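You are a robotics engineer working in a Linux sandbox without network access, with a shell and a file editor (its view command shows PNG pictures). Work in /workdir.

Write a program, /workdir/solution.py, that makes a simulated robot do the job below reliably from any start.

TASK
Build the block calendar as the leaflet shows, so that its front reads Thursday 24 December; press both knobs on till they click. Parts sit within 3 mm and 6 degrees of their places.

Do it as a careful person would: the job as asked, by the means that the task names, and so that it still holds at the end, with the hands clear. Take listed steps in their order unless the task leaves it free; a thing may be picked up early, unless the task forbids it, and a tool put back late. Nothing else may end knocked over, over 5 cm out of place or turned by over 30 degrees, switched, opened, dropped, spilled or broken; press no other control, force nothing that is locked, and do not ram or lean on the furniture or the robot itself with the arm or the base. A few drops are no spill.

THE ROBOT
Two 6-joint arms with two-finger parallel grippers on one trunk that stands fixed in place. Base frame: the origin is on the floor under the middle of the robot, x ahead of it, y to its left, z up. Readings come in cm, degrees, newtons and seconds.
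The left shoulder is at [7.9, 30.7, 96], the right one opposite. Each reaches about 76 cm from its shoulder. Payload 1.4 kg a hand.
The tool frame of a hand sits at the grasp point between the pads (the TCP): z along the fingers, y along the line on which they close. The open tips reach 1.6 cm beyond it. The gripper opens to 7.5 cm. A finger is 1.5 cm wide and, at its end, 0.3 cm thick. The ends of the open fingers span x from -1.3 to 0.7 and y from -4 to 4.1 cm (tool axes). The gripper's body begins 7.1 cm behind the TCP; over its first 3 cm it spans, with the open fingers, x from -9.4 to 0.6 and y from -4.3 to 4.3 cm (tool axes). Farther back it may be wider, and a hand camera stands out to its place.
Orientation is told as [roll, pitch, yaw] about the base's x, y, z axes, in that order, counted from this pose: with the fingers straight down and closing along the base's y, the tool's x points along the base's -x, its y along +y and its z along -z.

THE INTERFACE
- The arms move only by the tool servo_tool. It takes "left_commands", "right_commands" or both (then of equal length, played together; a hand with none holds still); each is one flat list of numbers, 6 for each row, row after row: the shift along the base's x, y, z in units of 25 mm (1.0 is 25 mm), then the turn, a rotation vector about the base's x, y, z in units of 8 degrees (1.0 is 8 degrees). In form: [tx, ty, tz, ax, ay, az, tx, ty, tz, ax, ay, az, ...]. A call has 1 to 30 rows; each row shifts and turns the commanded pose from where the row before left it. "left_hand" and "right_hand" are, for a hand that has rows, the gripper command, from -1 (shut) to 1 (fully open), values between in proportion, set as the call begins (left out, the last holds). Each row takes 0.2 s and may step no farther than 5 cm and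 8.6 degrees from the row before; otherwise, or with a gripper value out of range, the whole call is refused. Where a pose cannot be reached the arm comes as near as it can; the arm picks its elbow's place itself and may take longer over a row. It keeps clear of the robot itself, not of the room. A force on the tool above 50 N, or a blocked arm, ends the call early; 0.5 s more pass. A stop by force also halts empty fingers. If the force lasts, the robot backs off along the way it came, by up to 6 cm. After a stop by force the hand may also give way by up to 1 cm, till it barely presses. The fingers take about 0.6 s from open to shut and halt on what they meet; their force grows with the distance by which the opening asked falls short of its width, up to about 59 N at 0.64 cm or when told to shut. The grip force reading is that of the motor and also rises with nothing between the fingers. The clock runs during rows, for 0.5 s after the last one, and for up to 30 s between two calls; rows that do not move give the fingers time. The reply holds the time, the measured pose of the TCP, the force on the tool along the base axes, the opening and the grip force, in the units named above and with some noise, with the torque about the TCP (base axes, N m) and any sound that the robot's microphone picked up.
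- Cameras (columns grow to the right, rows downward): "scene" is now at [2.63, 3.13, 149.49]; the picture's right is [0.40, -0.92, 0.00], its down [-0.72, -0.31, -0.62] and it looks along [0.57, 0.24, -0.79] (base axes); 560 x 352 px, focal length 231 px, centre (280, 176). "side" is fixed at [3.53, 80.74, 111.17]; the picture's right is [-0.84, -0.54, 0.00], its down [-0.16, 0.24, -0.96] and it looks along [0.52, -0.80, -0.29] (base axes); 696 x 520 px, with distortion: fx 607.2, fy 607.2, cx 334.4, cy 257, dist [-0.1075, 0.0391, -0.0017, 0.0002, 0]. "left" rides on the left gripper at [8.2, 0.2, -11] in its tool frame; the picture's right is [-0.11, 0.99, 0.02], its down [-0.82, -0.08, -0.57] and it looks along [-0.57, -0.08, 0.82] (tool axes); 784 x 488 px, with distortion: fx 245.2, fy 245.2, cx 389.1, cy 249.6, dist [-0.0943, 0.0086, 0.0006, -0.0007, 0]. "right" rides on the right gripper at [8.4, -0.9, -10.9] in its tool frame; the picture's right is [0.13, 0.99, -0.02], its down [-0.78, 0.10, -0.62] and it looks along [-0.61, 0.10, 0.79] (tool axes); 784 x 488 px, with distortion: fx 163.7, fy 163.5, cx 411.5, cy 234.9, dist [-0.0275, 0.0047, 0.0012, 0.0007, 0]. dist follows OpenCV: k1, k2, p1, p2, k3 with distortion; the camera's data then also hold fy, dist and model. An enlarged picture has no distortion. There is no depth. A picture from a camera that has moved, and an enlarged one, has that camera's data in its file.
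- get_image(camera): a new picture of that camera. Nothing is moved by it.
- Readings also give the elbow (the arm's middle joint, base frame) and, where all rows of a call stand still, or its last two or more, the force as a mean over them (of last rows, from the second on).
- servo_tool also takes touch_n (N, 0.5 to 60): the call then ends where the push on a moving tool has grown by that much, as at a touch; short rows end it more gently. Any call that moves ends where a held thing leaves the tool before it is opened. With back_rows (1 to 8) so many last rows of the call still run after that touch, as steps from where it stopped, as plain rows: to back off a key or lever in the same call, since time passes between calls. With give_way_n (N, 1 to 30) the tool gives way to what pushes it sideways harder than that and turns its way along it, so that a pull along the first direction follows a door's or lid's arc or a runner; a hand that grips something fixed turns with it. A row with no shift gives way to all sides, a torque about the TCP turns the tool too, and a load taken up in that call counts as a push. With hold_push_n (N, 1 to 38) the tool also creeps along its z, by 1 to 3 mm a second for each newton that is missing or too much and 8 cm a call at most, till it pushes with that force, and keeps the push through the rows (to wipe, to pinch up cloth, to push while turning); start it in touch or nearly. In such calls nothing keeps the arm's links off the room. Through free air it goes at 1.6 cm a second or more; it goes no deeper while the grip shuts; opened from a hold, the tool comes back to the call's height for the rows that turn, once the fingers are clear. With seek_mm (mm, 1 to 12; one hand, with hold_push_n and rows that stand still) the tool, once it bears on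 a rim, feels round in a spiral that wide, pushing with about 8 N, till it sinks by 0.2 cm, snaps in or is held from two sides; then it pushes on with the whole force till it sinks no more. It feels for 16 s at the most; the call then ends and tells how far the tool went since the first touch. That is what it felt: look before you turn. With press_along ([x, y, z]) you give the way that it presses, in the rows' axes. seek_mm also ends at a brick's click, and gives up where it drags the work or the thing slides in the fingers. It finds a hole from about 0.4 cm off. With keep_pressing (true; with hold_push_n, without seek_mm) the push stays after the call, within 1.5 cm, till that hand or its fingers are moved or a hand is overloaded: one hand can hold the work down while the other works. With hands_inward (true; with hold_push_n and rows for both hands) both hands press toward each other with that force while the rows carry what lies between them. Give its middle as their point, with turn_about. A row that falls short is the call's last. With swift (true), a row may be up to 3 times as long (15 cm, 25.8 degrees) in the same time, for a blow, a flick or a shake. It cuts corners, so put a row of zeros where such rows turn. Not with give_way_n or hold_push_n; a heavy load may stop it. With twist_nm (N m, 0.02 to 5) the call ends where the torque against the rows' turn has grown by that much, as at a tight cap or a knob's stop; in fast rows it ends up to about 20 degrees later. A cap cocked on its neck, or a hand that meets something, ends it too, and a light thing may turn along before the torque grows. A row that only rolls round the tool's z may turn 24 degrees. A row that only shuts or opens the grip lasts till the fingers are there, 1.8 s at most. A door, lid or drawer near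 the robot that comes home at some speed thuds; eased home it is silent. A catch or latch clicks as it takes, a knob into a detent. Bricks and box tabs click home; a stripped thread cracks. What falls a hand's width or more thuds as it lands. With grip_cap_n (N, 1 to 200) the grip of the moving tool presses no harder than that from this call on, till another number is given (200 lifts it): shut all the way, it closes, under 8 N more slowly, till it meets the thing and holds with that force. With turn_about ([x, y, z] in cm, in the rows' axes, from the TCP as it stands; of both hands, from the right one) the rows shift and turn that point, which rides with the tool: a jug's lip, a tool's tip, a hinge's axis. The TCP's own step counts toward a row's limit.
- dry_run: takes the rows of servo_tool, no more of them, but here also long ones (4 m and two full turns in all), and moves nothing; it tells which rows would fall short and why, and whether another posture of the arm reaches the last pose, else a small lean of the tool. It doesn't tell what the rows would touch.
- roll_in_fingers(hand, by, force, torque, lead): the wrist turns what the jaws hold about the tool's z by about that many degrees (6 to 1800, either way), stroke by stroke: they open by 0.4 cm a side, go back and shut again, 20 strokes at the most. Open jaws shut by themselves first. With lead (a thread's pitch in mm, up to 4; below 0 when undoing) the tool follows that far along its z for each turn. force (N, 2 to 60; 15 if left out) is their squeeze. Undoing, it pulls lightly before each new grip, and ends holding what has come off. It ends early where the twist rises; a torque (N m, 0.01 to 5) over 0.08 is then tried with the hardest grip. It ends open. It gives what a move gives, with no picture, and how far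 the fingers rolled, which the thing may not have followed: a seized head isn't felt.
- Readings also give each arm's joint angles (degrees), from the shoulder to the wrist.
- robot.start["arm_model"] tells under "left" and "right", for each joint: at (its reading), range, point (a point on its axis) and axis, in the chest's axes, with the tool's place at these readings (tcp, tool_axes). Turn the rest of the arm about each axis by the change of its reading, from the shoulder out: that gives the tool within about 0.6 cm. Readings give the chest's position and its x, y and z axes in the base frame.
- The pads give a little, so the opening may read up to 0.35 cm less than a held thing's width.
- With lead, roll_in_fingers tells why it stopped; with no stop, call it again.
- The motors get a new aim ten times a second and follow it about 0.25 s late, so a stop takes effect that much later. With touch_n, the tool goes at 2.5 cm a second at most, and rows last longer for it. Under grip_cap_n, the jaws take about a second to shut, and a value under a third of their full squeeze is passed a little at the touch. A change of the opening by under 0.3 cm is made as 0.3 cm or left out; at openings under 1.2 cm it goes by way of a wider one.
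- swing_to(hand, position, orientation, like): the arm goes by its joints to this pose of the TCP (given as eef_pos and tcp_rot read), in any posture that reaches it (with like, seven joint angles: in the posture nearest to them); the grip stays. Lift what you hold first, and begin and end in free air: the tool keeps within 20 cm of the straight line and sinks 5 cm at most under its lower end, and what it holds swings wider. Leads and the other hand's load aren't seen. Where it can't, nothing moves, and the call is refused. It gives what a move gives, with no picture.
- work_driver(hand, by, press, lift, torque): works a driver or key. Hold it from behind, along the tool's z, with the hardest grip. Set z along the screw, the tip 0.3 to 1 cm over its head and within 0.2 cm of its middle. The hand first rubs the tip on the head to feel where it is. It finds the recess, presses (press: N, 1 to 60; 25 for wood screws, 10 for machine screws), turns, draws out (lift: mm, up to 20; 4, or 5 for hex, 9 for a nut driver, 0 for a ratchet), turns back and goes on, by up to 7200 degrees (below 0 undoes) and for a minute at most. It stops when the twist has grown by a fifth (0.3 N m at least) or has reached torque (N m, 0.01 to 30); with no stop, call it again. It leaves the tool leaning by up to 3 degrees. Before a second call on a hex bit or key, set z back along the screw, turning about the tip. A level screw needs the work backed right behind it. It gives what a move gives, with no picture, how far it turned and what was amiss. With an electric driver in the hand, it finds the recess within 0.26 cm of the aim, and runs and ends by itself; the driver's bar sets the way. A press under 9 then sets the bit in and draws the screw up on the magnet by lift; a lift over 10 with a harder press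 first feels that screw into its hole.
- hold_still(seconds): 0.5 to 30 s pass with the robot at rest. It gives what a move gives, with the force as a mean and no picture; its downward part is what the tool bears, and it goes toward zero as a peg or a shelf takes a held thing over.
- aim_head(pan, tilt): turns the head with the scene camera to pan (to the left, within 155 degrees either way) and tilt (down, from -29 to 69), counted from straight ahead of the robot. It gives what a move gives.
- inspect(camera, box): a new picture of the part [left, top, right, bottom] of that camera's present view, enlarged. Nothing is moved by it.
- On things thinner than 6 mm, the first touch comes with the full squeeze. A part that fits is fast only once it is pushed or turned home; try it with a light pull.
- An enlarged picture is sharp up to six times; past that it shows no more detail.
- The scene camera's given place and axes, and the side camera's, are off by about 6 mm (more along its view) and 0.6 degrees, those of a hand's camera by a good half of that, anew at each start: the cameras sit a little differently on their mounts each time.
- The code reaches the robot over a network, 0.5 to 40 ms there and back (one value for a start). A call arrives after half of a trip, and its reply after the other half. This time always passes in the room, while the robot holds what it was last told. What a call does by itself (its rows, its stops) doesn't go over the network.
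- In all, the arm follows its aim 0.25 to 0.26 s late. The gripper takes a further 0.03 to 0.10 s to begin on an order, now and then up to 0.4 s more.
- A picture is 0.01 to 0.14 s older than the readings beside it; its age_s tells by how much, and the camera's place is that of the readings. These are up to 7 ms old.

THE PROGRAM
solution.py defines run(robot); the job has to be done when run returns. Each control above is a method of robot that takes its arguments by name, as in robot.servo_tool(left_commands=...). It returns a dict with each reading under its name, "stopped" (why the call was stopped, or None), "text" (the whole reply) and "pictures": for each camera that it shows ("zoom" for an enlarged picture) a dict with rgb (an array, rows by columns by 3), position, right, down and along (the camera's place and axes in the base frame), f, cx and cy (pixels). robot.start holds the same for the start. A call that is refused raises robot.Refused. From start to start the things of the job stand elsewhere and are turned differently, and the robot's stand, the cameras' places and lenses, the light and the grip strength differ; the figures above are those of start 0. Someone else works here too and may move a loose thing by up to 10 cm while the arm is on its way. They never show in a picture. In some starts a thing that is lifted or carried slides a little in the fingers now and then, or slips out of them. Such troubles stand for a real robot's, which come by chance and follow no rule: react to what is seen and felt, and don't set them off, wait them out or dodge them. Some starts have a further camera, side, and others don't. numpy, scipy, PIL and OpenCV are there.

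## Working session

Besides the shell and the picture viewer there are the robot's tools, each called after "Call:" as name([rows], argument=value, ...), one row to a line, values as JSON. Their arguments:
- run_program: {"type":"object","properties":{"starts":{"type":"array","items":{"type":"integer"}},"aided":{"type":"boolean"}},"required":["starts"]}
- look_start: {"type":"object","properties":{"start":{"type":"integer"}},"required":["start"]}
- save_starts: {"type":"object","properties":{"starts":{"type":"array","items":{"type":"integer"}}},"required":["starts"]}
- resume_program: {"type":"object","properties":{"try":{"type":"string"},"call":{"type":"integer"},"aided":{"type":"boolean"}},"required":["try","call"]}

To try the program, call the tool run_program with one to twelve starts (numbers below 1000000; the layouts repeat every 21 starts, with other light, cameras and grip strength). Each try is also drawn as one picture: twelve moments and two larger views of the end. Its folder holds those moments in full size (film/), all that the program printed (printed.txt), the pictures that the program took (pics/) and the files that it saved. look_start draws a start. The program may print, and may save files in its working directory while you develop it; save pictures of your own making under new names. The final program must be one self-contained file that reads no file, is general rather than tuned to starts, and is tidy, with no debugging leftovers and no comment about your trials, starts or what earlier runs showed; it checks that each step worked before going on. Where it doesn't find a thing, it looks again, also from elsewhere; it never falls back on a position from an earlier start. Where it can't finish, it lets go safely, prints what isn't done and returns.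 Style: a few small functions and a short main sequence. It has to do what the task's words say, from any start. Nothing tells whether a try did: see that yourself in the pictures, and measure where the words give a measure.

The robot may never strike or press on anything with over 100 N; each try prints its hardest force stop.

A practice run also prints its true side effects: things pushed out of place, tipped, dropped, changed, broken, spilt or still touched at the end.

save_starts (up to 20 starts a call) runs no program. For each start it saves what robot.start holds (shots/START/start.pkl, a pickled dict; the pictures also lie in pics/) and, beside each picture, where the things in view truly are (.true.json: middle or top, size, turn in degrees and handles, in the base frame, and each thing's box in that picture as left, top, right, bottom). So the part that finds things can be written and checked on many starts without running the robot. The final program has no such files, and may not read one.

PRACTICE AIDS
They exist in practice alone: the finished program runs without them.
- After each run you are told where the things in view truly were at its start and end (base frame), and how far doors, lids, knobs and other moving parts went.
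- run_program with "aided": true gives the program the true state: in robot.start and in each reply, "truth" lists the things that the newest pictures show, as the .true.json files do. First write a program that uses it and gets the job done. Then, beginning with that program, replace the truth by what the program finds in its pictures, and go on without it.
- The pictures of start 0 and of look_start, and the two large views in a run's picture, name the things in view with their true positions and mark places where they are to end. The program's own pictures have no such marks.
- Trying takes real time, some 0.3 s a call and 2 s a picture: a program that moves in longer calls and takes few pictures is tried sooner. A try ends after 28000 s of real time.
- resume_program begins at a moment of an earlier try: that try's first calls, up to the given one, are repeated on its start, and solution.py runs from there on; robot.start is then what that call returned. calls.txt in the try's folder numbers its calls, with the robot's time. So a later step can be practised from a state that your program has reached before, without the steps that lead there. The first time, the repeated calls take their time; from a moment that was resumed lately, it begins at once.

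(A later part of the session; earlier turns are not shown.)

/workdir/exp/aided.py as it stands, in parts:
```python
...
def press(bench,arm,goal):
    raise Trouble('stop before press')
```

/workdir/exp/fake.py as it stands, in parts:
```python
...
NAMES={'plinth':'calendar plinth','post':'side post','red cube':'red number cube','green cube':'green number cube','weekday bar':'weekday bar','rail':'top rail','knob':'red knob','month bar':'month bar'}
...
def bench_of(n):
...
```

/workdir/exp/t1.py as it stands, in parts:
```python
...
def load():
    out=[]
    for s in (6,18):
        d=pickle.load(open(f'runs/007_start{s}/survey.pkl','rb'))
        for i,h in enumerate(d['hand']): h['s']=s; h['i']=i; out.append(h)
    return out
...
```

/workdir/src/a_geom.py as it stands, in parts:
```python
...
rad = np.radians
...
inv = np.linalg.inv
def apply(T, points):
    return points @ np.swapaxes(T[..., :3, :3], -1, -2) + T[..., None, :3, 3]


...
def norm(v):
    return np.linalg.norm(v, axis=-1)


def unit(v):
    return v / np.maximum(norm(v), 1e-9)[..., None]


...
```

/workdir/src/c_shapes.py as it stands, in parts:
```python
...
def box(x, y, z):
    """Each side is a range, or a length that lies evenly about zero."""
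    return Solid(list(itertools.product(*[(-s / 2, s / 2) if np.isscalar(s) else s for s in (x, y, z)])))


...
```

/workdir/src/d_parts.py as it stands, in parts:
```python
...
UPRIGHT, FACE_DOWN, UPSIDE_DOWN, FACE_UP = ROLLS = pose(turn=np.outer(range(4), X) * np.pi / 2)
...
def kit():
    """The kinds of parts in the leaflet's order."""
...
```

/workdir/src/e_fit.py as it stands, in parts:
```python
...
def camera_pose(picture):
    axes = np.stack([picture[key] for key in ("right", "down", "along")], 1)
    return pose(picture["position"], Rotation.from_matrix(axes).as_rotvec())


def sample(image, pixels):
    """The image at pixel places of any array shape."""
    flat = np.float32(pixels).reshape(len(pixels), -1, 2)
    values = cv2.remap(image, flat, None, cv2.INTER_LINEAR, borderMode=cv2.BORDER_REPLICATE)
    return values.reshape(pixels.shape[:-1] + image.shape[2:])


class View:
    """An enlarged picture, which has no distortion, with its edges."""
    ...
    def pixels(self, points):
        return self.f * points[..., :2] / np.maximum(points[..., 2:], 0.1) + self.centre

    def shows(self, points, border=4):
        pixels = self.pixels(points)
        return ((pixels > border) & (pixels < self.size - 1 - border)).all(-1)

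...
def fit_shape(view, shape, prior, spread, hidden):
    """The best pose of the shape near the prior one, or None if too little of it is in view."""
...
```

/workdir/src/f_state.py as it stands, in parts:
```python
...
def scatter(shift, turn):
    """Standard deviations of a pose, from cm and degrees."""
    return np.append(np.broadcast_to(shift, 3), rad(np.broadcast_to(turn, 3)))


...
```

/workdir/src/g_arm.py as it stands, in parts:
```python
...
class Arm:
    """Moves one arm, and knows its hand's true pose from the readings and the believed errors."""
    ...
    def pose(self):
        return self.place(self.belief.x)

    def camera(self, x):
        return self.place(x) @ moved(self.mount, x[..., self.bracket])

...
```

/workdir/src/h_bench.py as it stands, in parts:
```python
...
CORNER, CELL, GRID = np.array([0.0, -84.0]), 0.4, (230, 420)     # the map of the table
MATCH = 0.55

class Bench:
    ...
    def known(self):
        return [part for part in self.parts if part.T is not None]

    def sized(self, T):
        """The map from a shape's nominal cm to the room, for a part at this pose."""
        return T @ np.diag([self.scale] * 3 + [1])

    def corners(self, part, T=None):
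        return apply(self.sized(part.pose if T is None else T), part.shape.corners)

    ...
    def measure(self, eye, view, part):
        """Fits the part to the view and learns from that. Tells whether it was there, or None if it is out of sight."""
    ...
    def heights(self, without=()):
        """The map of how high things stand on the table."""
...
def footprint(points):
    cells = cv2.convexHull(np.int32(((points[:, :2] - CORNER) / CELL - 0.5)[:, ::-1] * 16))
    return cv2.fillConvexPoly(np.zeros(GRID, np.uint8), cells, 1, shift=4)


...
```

Call:
resume_program(try="016_start14", call=389)

```text
start 14: the program ran to its end; ended at 476 s after 16 calls; force stops 0; side effects: the hand isn't clear of cal shelf; picture: runs/017_start14/film.png
truly, at the start (base frame, cm): calendar plinth middle [49.6, 16.4, 76.1], turned -116.0 degrees; red number cube middle [48.1, 44.3, 76.9], turned -79.0 degrees; green number cube middle [47.4, 3.8, 76.9], turned -5.0 degrees; weekday bar middle [35.9, 19.4, 75.8], turned -130.0 degrees; month bar middle [42.6, -6.4, 75.8], turned -105.0 degrees; side post middle [42.8, 35.0, 78.7], turned 109.0 degrees; side post middle [59.1, 0.1, 78.7], turned -111.0 degrees; top rail middle [57.4, -11.5, 75.5], turned -35.0 degrees; red knob middle [30.7, -9.4, 75.6], turned -50.0 degrees; red knob middle [36.9, -24.4, 75.6], turned -156.0 degrees; post holder middle [54.4, 35.0, 77.4], turned -135.0 degrees
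truly, at the end (base frame, cm): calendar plinth middle [31.0, 5.2, 76.1], turned -46.0 degrees; red number cube middle [30.4, 7.7, 79.1], turned -46.0 degrees; green number cube middle [33.4, 4.6, 79.1], turned -46.0 degrees; weekday bar middle [29.0, 3.3, 76.2], turned -46.0 degrees; month bar middle [42.6, -6.4, 75.8], turned -105.0 degrees; side post middle [28.2, 10.0, 79.9], turned 134.0 degrees; side post middle [35.6, 2.3, 79.9], turned -46.0 degrees; top rail middle [32.0, 6.1, 82.3], turned 134.0 degrees; red knob middle [28.2, 10.0, 83.8], turned -43.0 degrees; red knob middle [36.9, -24.4, 75.6], turned -156.0 degrees; post holder middle [54.4, 35.0, 77.4], turned -135.0 degrees
[ 44.92  21.67 109.28  47.07  93.01   0.32] [  0.   -28.62 -18.88   3.57   0.85  -0.23]
3 dq cmd [ 0.33  0.22 -0.2 ] dq [ 0.02  0.02 -0.04] [ 0.04  0.04 -0.02] [-0.38 -0.31  2.81] ['left_moment: [0.0, 0.01, 0.01]']
6 dq cmd [ 0.66  0.43 -0.41] dq [ 0.07  0.01 -0.07] [ 0.01 -0.01 -0.04] [-0.67  0.52  3.68] ['left_moment: [-0.02, -0.03, -0.03]']
10 dq cmd [ 1.09  0.72 -0.68] dq [ 0.03  0.08 -0.11] [ 0.    0.01 -0.05] [ 0.41 -0.17  4.4 ] ['left_moment: [-0.01, 0.02, 0.03]']
14 dq cmd [ 1.53  1.01 -0.95] dq [ 0.1   0.07 -0.07] [ 0.    0.05 -0.08] [-1.12  1.32  6.2 ] ['left_moment: [-0.03, -0.03, -0.03]']
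18 dq cmd [ 1.97  1.3  -1.23] dq [ 0.12  0.09 -0.11] [-0.02  0.03 -0.1 ] [ 1.69 -1.35  9.54] ['left_moment: [-0.01, 0.0, 0.04]']
22 dq cmd [ 2.41  1.59 -1.5 ] dq [ 0.23  0.11 -0.14] [-0.02  0.06 -0.16] [ 0.21 -0.46 10.36] ['left_moment: [-0.02, 0.05, 0.03]']
26 dq cmd [ 2.84  1.87 -1.77] dq [ 0.37  0.1  -0.28] [ 0.03  0.06 -0.24] [ 0.25 -0.27 11.59] ['left_moment: [0.02, 0.05, 0.0]', 'heard: snap']
30 dq cmd [ 3.28  2.16 -2.04] dq [ 0.42  0.09 -0.31] [ 0.01  0.02 -0.26] [ 0.78 -0.18 13.54] ['left_moment: [0.02, 0.04, 0.0]']
34 dq cmd [ 3.72  2.45 -2.32] dq [ 0.41  0.14 -0.36] [ 0.    0.03 -0.28] [ 1.02 -0.82 15.56] ['left_moment: [-0.01, 0.0, 0.01]']
20 dq cmd [ 2.19  1.44 -1.36] dq [ 0.35  0.08 -0.24] [ 0.02  0.05 -0.22] [-1.24  0.42  9.55] ['left_moment: [0.01, -0.01, -0.03]']
10 dq cmd [ 1.09  0.72 -0.68] dq [ 0.27  0.06 -0.23] [ 0.04  0.03 -0.17] [ 0.38 -1.62  6.16] ['left_moment: [0.02, -0.04, -0.03]']
0 dq cmd [0. 0. 0.] dq [ 0.22  0.03 -0.15] [ 0.06  0.06 -0.13] [-0.04 -0.4   1.86] ['left_moment: [0.0, -0.02, -0.01]']
```

```bash
cd /workdir
python3 - <<'E'
exec(open('exp/fake.py').read())
import os; os.system('rm -f tmp/*.png')
FACES={'front':(X,Z),'top':(X,Y),'back':(X,-Z),'bottom':(X,-Y),'right':(Y,Z),'left':(-Y,Z)}
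K={k.name:k for k in kit()}; best={}
for n in range(20):
    d=pickle.load(open(f'data/s{n}.pkl','rb')); sc=[t for t in d['truth'] if t['name']=='calendar plinth'][0]['size'][0]/14.04
    for t,p in d['close']:
        for name in ('red cube','green cube','weekday bar','month bar'):
            if NAMES[name]==t['name']:
                T=pose(t['centre'],rad(t['yaw'])*Z)@(FACE_UP if t['tilt']>45 else UPRIGHT); C=inv(camera_pose(p))@T; C[:3,3]/=sc; v=View(p); sh=K[name].shape
                f=fit_shape(v,sh,C,np.diag(scatter(.8,1)**2),lambda p:np.zeros(len(p),bool)); eye=inv(f.T)[:3,3]
                for fn,(r,u) in FACES.items():
                    nrm=np.cross(r,u); q=unit(eye)@nrm*(f.match>.8)
                    if q>best.get((name,fn),(.1,))[0]:
                        w,h=abs(r@sh.size),abs(u@sh.size); gx,gy=np.meshgrid(np.arange(-w/2,w/2,1/35),np.arange(h/2,-h/2,-1/35))
                        P=nrm*sh.size/2+gx[...,None]*r+gy[...,None]*u
                        best[name,fn]=q,sample(v.rgb,v.pixels(apply(f.T,P)))
im=np.zeros((470,1220,3),np.uint8)
for y,name in zip((0,155,310,390),('red cube','green cube','weekday bar','month bar')):
    for i,fn in enumerate(list(FACES)[:6 if 'cube' in name else 4]):
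        if (name,fn) in best:
            a=best[name,fn][1]; x=i*(a.shape[1]+6); im[y:y+a.shape[0],x:x+a.shape[1]]=a
cv2.imwrite('tmp/a.png',im[...,::-1]); pickle.dump(best,open('data/faces.pkl','wb'))
E
```

```text
(no output)
```

View /workdir/tmp/a.png

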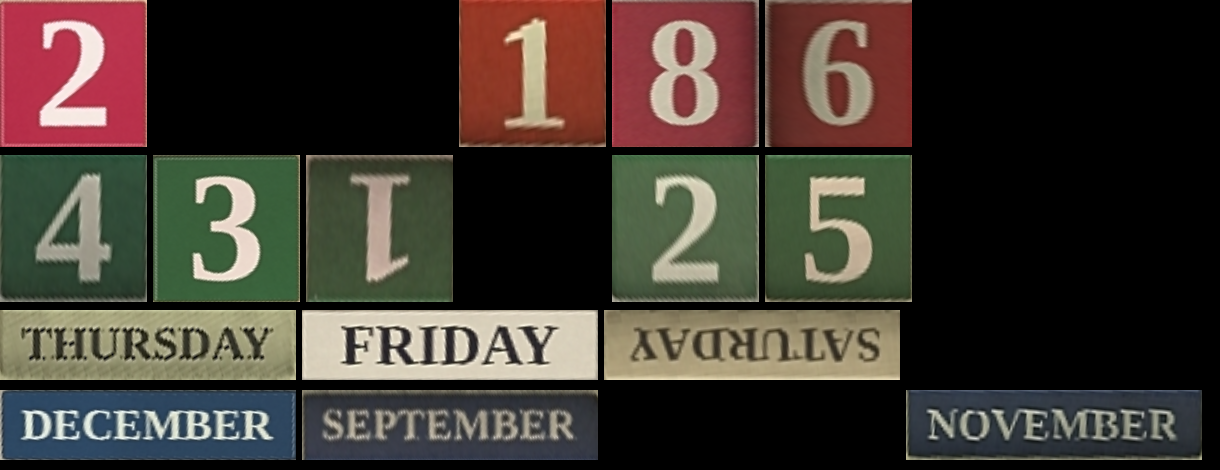

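```bash
cd /workdir && rm -f tmp/*.png; python3 - <<'E'
import cv2,numpy as np,pickle
best=pickle.load(open('data/faces.pkl','rb'))
def stencil(text,w,h,font,th):
    im=cv2.putText(np.zeros((120,900),np.uint8),text,(20,95),font,3,255,th); x,y,a,b=cv2.boundingRect(im); im=im[y:y+b,x:x+a]
    H=min(.72*h if len(text)==1 else .56*h, .86*w*b/a*1.03); W=H*a/b*(.92 if len(text)==1 else .97)
    out=np.zeros((int(h*35),int(w*35)),np.float32); g=cv2.resize(im,(int(W*35),int(H*35)),interpolation=cv2.INTER_AREA)
    y,x=(np.array(out.shape)-g.shape)//2; out[y:y+g.shape[0],x:x+g.shape[1]]=g; return out
T={'red cube':list('207186'),'green cube':list('431025'),'weekday bar':['THURSDAY','FRIDAY','SATURDAY','SUNDAY'],'month bar':['DECEMBER','SEPTEMBER','OCTOBER','NOVEMBER']}
F=['front','top','back','bottom','right','left']
for font,th,sg in((cv2.FONT_HERSHEY_TRIPLEX,6,3),(cv2.FONT_HERSHEY_COMPLEX,8,3)):
  for (name,fn),(q,a) in best.items():
    if fn=='back': a=a[::-1,::-1]
    cube='cube' in name; g=cv2.GaussianBlur(np.float32(a).min(-1),(0,0),sg)*(-1 if 'week' in name else 1); sc={}
    for t in T[name]:
        s=cv2.GaussianBlur(cv2.resize(stencil(t,*((4.2,4.2) if cube else (8.44,2)),font,th),g.shape[::-1]),(0,0),sg)
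        for r in range(0,4,1 if cube else 2): sc[t,r]=np.corrcoef(np.rot90(s,r)[10:-10,10:-10].ravel(),g[10:-10,10:-10].ravel())[0,1]
    t=T[name][F.index(fn)]; good=sc.pop((t,0)); k=max(sc,key=sc.get); print(f'{t} {good:.2f} vs {k[0]}/{k[1]} {sc[k]:.2f}',end=' | ')
  print()
print(cv2.__version__)
cv2.imwrite('tmp/b.png',np.vstack([stencil(t,8.44,2,4,6) for t in T['month bar']+T['weekday bar'][:1]]))
E
grep -A6 "pick \['red" runs/016_start14/log.txt | grep "red cube" | tail -2 | cut -c1-40;  grep -A40 "put_down" runs/016_start10/log.txt | grep -B1 "plan_part \['red" | tail -2 | cut -c1-40
```

```text
2 0.75 vs 7/0 0.62 | 1 0.91 vs 1/2 0.86 | 4 0.75 vs 3/0 0.54 | 3 0.81 vs 2/2 0.66 | 5 0.75 vs 3/0 0.71 | THURSDAY 0.73 vs SATURDAY/0 0.48 | FRIDAY 0.31 vs SUNDAY/0 0.57 |       v201 l red cube    True m0.94 sh1.
      v203 l red cube    True m0.93 sh1.
      v179 r red cube    True m0.90 sh0.
> plan_part ['red cube'] 0.5s at [40.2  Traceback (most recent call last):
  File "<stdin>", line 17, in <module>
IndexError: list index out of range
```

```bash
cd /workdir && rm -f tmp/*.png; cat > exp/m1.py <<'E'
exec(open('exp/fake.py').read())
def mosaic(n,res=0.2):
    d=pickle.load(open(f'data/s{n}.pkl','rb')); z=d['truth'][0]['foot_top_z'][0]
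    g=np.stack([*np.meshgrid(np.arange(0,100,res),np.arange(-84,84,res),indexing='ij')],-1)+res/2; P=np.concatenate([g,np.full(g.shape[:2]+(1,),z)],-1)
    im=np.zeros(g.shape[:2]+(3,),np.float32)
    for p in [d['full']]+d['tiles']:
        v=View(p); Q=apply(inv(camera_pose(p)),P); m=v.shows(Q,1); im[m]=sample(v.smooth,v.pixels(Q))[m]
    return im
if __name__=='__main__':
    ims=[cv2.resize(mosaic(n)[::-1,::-1,::-1],None,fx=.46,fy=.46,interpolation=cv2.INTER_AREA) for n in range(20)]
    cv2.imwrite('tmp/a.png',np.vstack([np.hstack(ims[k:k+4]) for k in range(0,20,4)]))
E
python3 exp/m1.py
```

```text
[ WARN:0@4.312] global loadsave.cpp:1063 imwrite_ Unsupported depth image for selected encoder is fallbacked to CV_8U.
```

View /workdir/tmp/a.png

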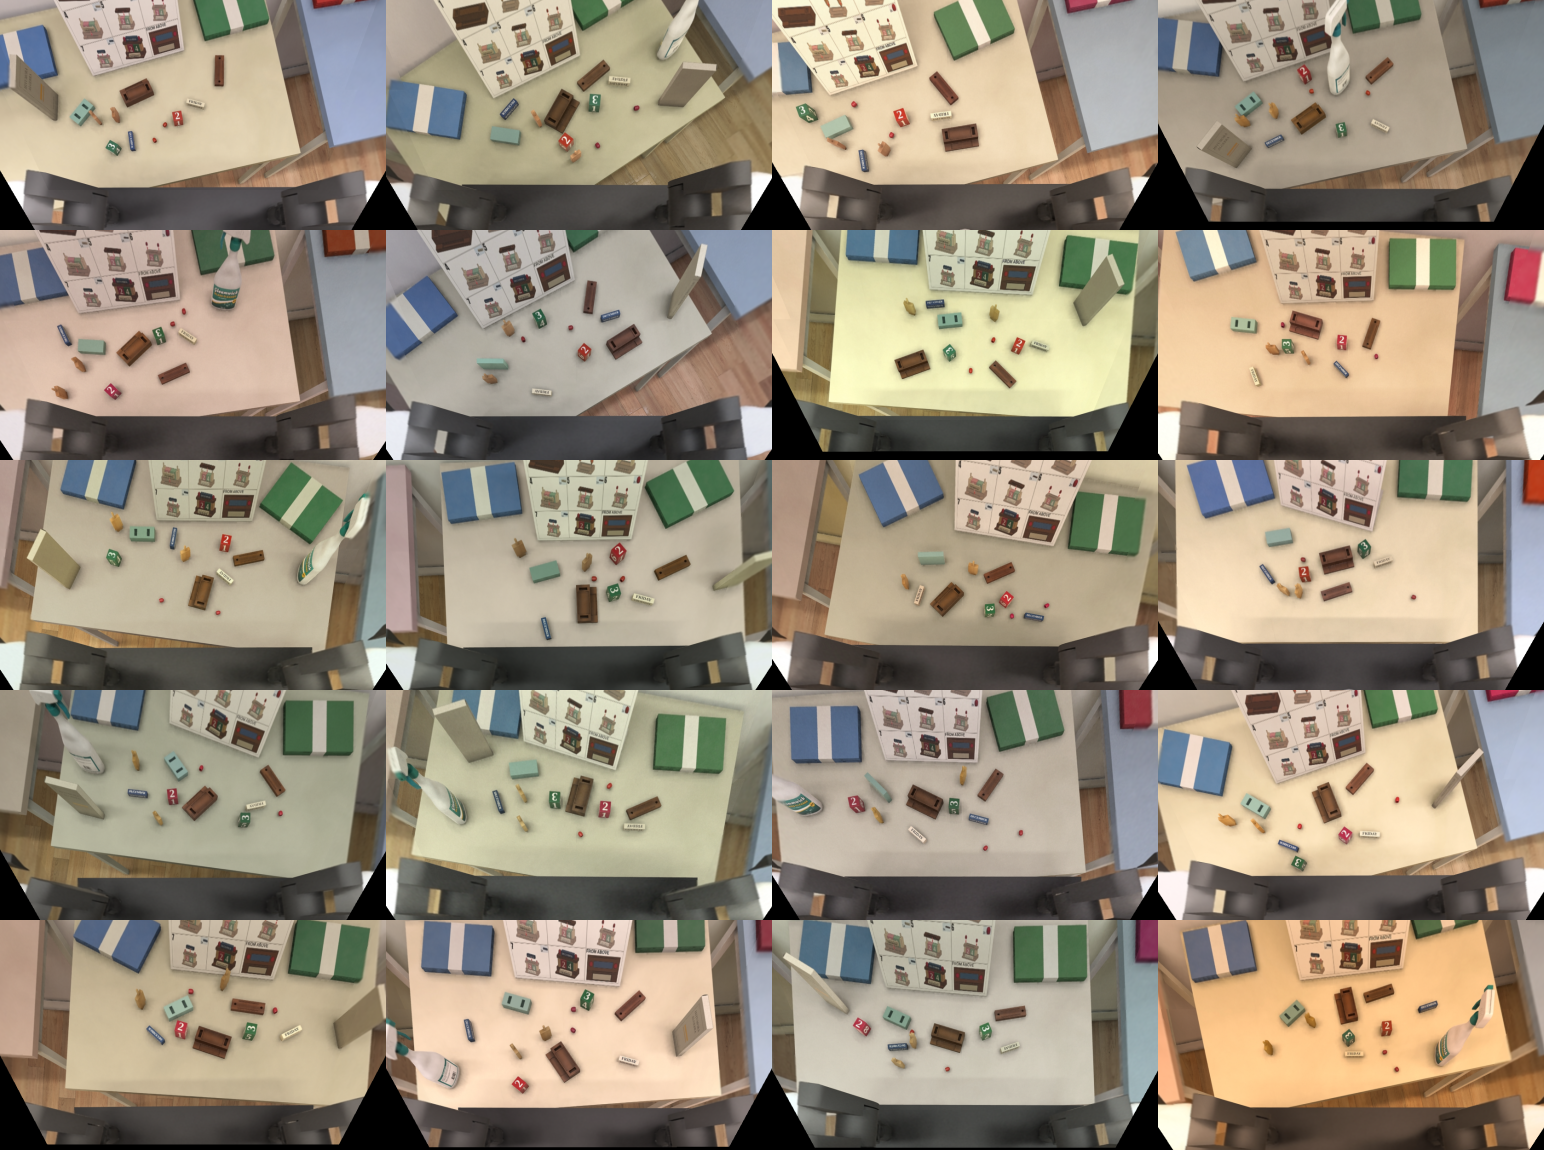

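```bash
cd /workdir && rm -f tmp/*.png; cat > src/i_survey.py <<'E'
# ---------------------------------------------------------------- the survey: mapping the table and finding the parts

def tint(rgb):
    """A colour without its brightness: how much redder and how much bluer than green it is."""
    logs = np.log(rgb + 8)
    return logs[..., ::2] - logs[..., 1:2]


def top_view(bench, views):
    """The colours of the table's plane and the strength of its edges, two pixels to a cell of the map."""
    image = np.zeros((2 * GRID[0], 2 * GRID[1], 4), np.float32)
    cells = np.float32([(100, 200), (100, 600), (400, 200), (400, 600)])
    points = np.insert(CORNER + (cells + 0.5) * CELL / 2, 2, bench.table, 1)
    for view in views:
        logs = np.log(cv2.GaussianBlur(view.smooth, (0, 0), 0.7) + 8)
        edges = np.hypot(*np.gradient(logs, axis=(0, 1))).max(-1)
        pixels = view.pixels(apply(inv(bench.head.camera(bench.belief.x)), points))
        warp = cv2.getPerspectiveTransform(np.float32(pixels), cells[:, ::-1].copy())
        cv2.warpPerspective(np.dstack([view.smooth, edges]), warp, image.shape[1::-1], image, borderMode=cv2.BORDER_TRANSPARENT)
    return image[..., :3], image[..., 3]


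def bare_table(colours, edges):
    """The cells that show the bare table: the even area that fills most of the middle."""
    middle = np.s_[150:330, 270:570]
    tints = tint(cv2.GaussianBlur(colours, (0, 0), 1.5))
    even = (edges < max(0.014, 3 * np.median(edges[middle]))) & (norm(tints - np.median(tints[middle], (0, 1))) < 0.12)
    labels = ndimage.label(ndimage.binary_opening(even, np.ones((7, 7))))[0]
    table = labels == 1 + np.bincount(labels[middle].ravel())[1:].argmax()
    return ndimage.binary_closing(table, np.ones((4, 4)))[::2, ::2]


def silhouette(bench, corners):
    """The cells of the map that a solid hides from the scene camera."""
    eye = bench.head.camera(bench.belief.x)[:3, 3]
    return footprint(eye + (corners - eye) * (bench.table - eye[2]) / (corners[:, 2:] - eye[2])) > 0


def explained(bench):
    """The cells that the known parts hide."""
    cells = np.zeros(GRID, bool)
    for part in bench.known():
        cells |= silhouette(bench, bench.corners(part))
    return cells


def map_clutter(bench, bare, top):
    """Notes how high other things can be: as high as a column can rise with no bare table showing behind it."""
    eye = bench.head.camera(bench.belief.x)[:3, 3]
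    foot = ((eye[:2] - CORNER) / CELL)[::-1]
    standing = top & ~bare & ~ndimage.binary_dilation(explained(bench), iterations=3)
    standing = ndimage.binary_opening(standing, np.ones((3, 3)))
    bench.bare, heights = top & ~standing, np.zeros(GRID)
    for height in range(1, TALLEST):
        heights[standing] = height
        warp = cv2.getRotationMatrix2D(tuple(foot), 0, 1 - height / (eye[2] - bench.table))
        standing &= cv2.warpAffine(np.uint8(bare), warp, GRID[::-1]) == 0
    overhangs = ndimage.maximum_filter(heights * (heights > 15), 7)
    behind_shoulders = sum(footprint(box((0, 22), (side * 54, side * 84), 1).corners) for side in (-1, 1))
    bench.clutter = np.max([heights, overhangs, TALLEST * behind_shoulders], axis=0)
E
sed -i 's/^MATCH = 0.55/TALLEST = 30        # no thing on the table is taken to be higher\nMATCH = 0.55/' src/h_bench.py
cat >> exp/fake.py <<'E'
def survey_bench(n):
    b=bench_of(n); d=b.data=pickle.load(open(f'/workdir/data/s{n}.pkl','rb')); b.head.T=camera_pose(d['full']); b.head.lens=d['full']
    b.views=[View(p) for p in [d['full']]+d['tiles']]; return b
E
cat > exp/m2.py <<'E'
exec(open('exp/fake.py').read())
ims=[]; S=collections.defaultdict(list)
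for n in range(20):
    b=survey_bench(n); t=time.time()
    for part in b.known():
        v=max(b.views[1:],key=lambda v:-norm(v.pixels(apply(inv(b.head.T),part.pose[None,:3,3]))[0]/v.size-.5)); b.measure(b.head,v,part)
    col,ed=top_view(b,b.views); bare=bare_table(col,ed)
    top=cv2.fillConvexPoly(np.zeros(GRID,np.uint8),cv2.convexHull(np.argwhere(bare)[:,::-1].astype(np.int32)),1)>0
    map_clutter(b,bare,top); grey=np.median(col[60:80,350:490],(0,1))
    for part in b.known():
        m=ndimage.binary_erosion(silhouette(b,apply(b.sized(part.pose),part.shape.solids[0].corners))); c=col[::2,::2][m]
        S[part.kind.name].append([*np.median(tint(c)-tint(grey),0),np.log(np.percentile(c.max(1),70)/np.median(col[::2,::2][bare].max(1)))])
    c=np.median(col[::2,::2][bare],0); S['table'].append([*(tint(c)-tint(grey)),np.log(c.max()/grey.max())])
    im=col[::2,::2,::-1]*np.where(bare,1,.6)[...,None]; im[b.clutter>0]=.4*im[b.clutter>0]+.6*cv2.applyColorMap(np.uint8(b.clutter*8),cv2.COLORMAP_JET)[b.clutter>0]
    ims.append(np.uint8(im[:30:-1,-15:15:-1]))
print(time.time()-t)
for k,v in S.items(): print(k,np.mean(v,0),np.min(v,0),np.max(v,0))
cv2.imwrite('tmp/a.png',np.vstack([np.hstack(ims[k:k+4]) for k in range(0,20,4)]))
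E
python3 exp/m2.py
```

```text
0.41733622550964355
plinth [ 0.3  -0.29 -0.67] [ 0.22 -0.47 -0.84] [ 0.37 -0.14 -0.46]
post [ 0.23 -0.44 -0.22] [ 0.16 -0.73 -0.49] [ 0.3  -0.25  0.02]
red cube [ 0.72 -0.07 -0.2 ] [ 0.52 -0.33 -0.42] [0.88 0.18 0.05]
green cube [-0.28 -0.28 -0.62] [-0.44 -0.39 -0.92] [-0.19 -0.19 -0.44]
weekday bar [ 0.03 -0.14  0.06] [-0.03 -0.19 -0.18] [ 0.07 -0.09  0.26]
rail [ 0.33 -0.28 -0.64] [ 0.25 -0.46 -0.85] [ 0.41 -0.16 -0.43]
knob [ 0.86 -0.01 -0.23] [ 0.56 -0.35 -0.53] [1.18 0.41 0.01]
month bar [-0.1   0.13 -0.53] [-0.16  0.08 -0.88] [-0.07  0.18 -0.33]
table [ 0.03 -0.13  1.01] [-0.01 -0.19  0.87] [ 0.09 -0.05  1.2 ]
```

View /workdir/tmp/a.png

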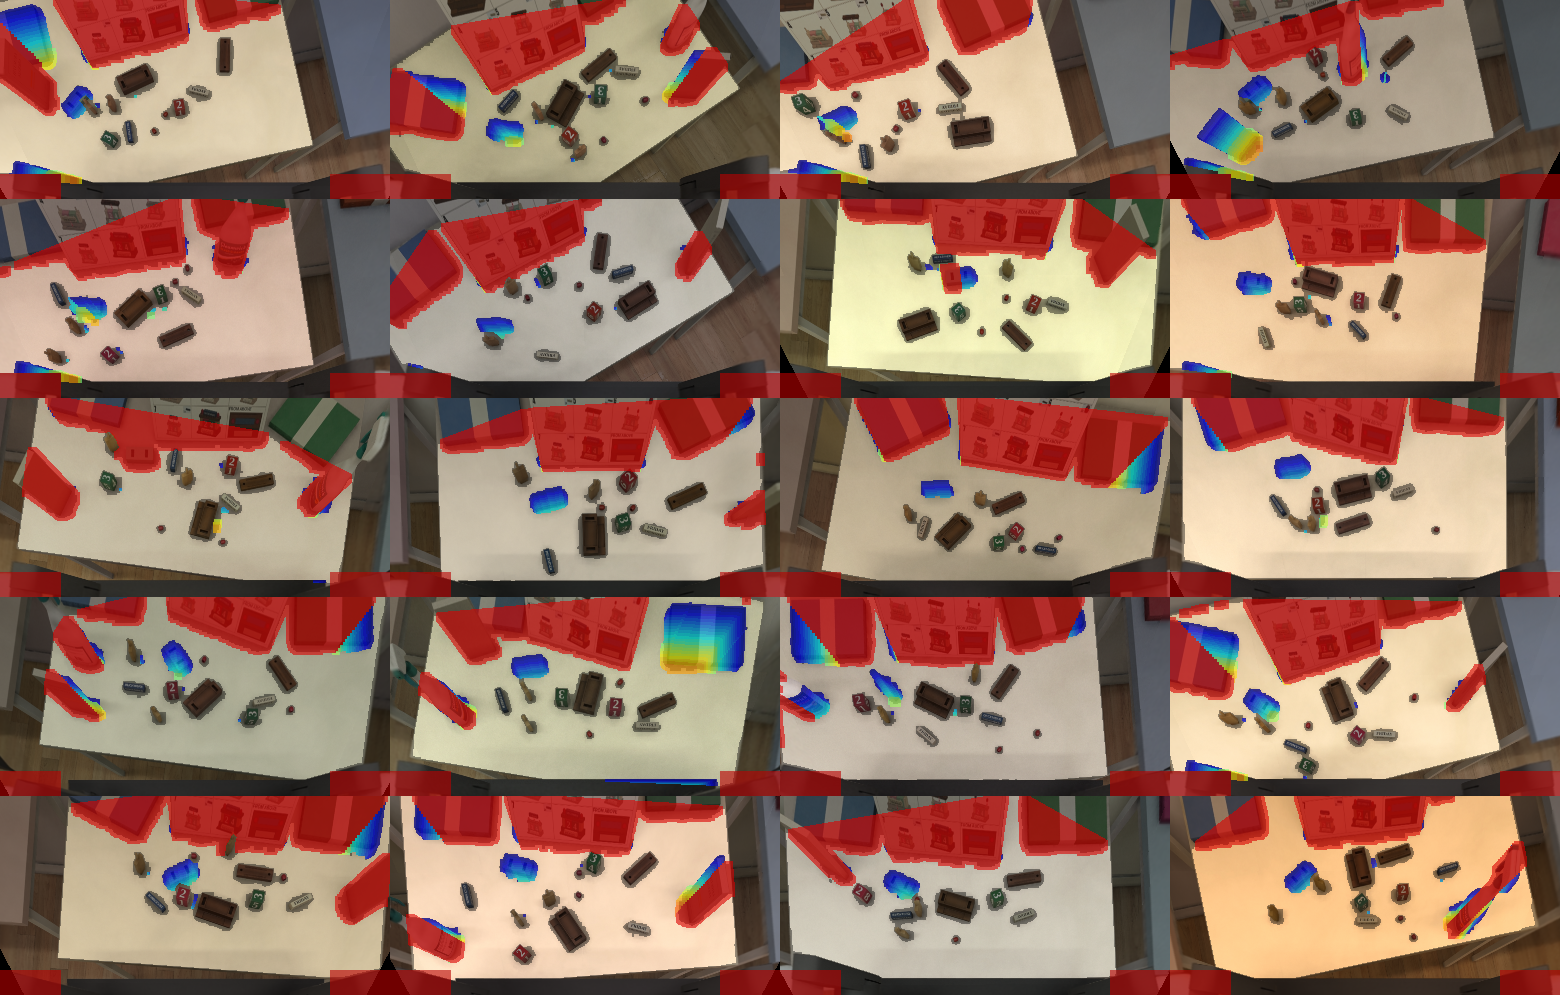

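```bash
cd /workdir && rm -f tmp/*.png; python3 - <<'E'
s=open('src/i_survey.py').read()
s=s.replace("""        logs = np.log(cv2.GaussianBlur(view.smooth, (0, 0), 0.7) + 8)
        edges = np.hypot(*np.gradient(logs, axis=(0, 1))).max(-1)
""","""        logs = np.log(view.smooth + 8)
        edges = np.hypot(*np.gradient(logs - cv2.GaussianBlur(logs, (0, 0), 1.5), axis=(0, 1))).mean(-1)
        edges = cv2.GaussianBlur(edges, (0, 0), 0.8)
""")
s=s.replace("""    tints = tint(cv2.GaussianBlur(colours, (0, 0), 1.5))
    even = (edges < max(0.014, 3 * np.median(edges[middle]))) & (norm(tints - np.median(tints[middle], (0, 1))) < 0.12)
    labels = ndimage.label(ndimage.binary_opening(even, np.ones((7, 7))))[0]
    table = labels == 1 + np.bincount(labels[middle].ravel())[1:].argmax()
    return ndimage.binary_closing(table, np.ones((4, 4)))[::2, ::2]
""","""    usual = np.median(colours[middle], (0, 1))
    like = (norm(tint(colours) - tint(usual)) < 0.1) & (colours[..., 1] > 0.4 * usual[1])
    even = like & (edges < 0.002 + 2.2 * np.median(edges[middle]))
    labels = ndimage.label(ndimage.binary_opening(even, np.ones((5, 5))))[0]
    table = labels == 1 + np.bincount(labels[middle].ravel())[1:].argmax()
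    return ndimage.binary_dilation(table, np.ones((3, 3)), 2, like)[::2, ::2]
""")
s=s.replace("""    overhangs = ndimage.maximum_filter(heights * (heights > 15), 7)
""","").replace("np.max([heights, overhangs, TALLEST * behind_shoulders], axis=0)","np.maximum(heights, TALLEST * behind_shoulders)")
open('src/i_survey.py','w').write(s)
s=open('exp/m2.py').read()
s=s.replace("top_view(b,b.views)","top_view(b,b.views[1:])").replace("grey=np.median(col[60:80,350:490],(0,1))","grey=np.median(col[::2,::2][bare],0); print(round(1000*float(np.median(ed[150:330,270:570])),1),end=' ')")
open('exp/m2.py','w').write(s)
E
python3 exp/m2.py
```

```text
1.5 3.2 2.3 2.5 3.1 2.7 2.3 2.9 3.2 2.2 3.5 2.4 2.5 4.4 4.0 1.5 2.2 1.5 2.9 1.5 0.3943805694580078
plinth [ 0.27 -0.17 -0.66] [ 0.19 -0.39 -0.83] [ 0.34 -0.   -0.46]
post [ 0.2  -0.31 -0.22] [ 0.12 -0.56 -0.48] [ 0.27 -0.13  0.03]
red cube [ 0.68  0.06 -0.19] [ 0.52 -0.17 -0.42] [0.88 0.32 0.06]
green cube [-0.31 -0.16 -0.62] [-0.44 -0.26 -0.91] [-0.19 -0.01 -0.43]
weekday bar [-0.01 -0.01  0.07] [-0.08 -0.1  -0.17] [0.07 0.07 0.26]
rail [ 0.3  -0.15 -0.63] [ 0.24 -0.4  -0.84] [ 0.4  -0.   -0.42]
knob [ 0.83  0.12 -0.22] [ 0.52 -0.26 -0.53] [1.17 0.55 0.02]
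month bar [-0.13  0.25 -0.53] [-0.24  0.14 -0.87] [-0.06  0.35 -0.32]
table [0. 0. 0.] [0. 0. 0.] [0. 0. 0.]
```

View /workdir/tmp/a.png

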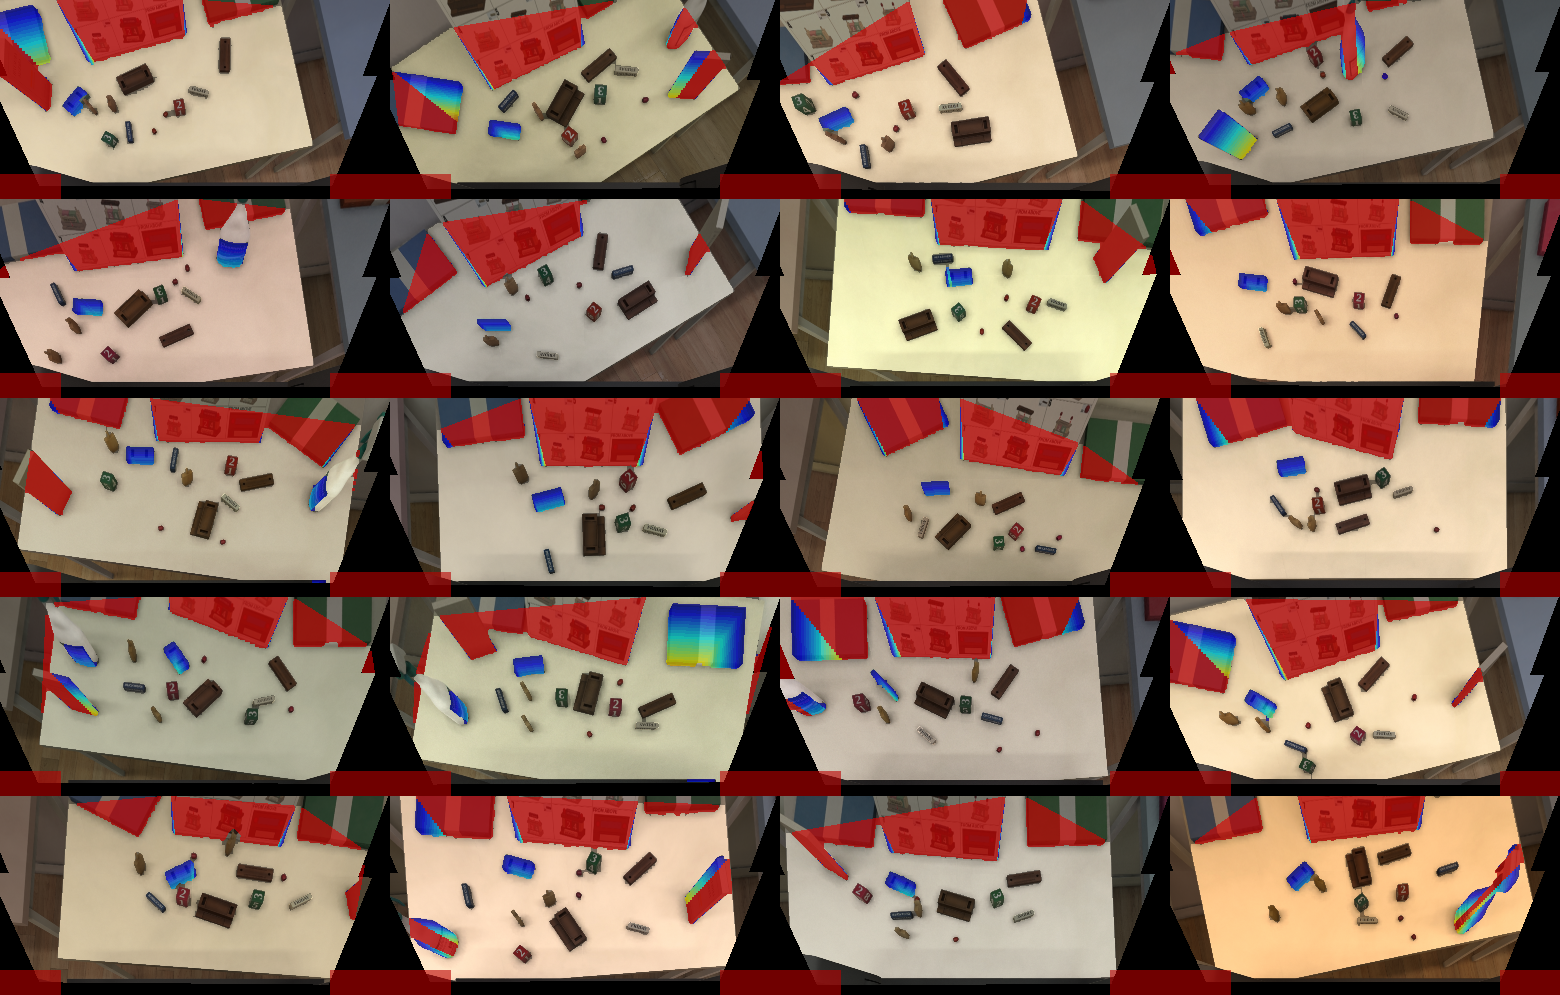

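```bash
cd /workdir && rm -f tmp/*.png; cat > exp/m3.py <<'E'
exec(open('exp/fake.py').read())
rows=[]
for n in (4,8,12,13,14,11):
    b=survey_bench(n); col,ed=top_view(b,b.views[1:]); mid=np.s_[150:330, 270:570]
    t=tint(cv2.GaussianBlur(col,(0,0),2)); t=t-np.median(t[mid],(0,1))
    a=np.clip(128+1200*np.dstack([t[...,1],0*t[...,0],t[...,0]]),0,255); e=np.clip(ed/np.median(ed[mid])*50,0,255)
    rows.append(cv2.resize(np.uint8(np.hstack([a[:60:-1,-60:20:-1],np.dstack([e]*3)[:60:-1,-60:20:-1]])),None,fx=.5,fy=.5,interpolation=cv2.INTER_AREA))
cv2.imwrite('tmp/a.png',np.hstack([np.vstack(rows[:3]),np.vstack(rows[3:])]))
E
python3 exp/m3.py
```

```text
(no output)
```

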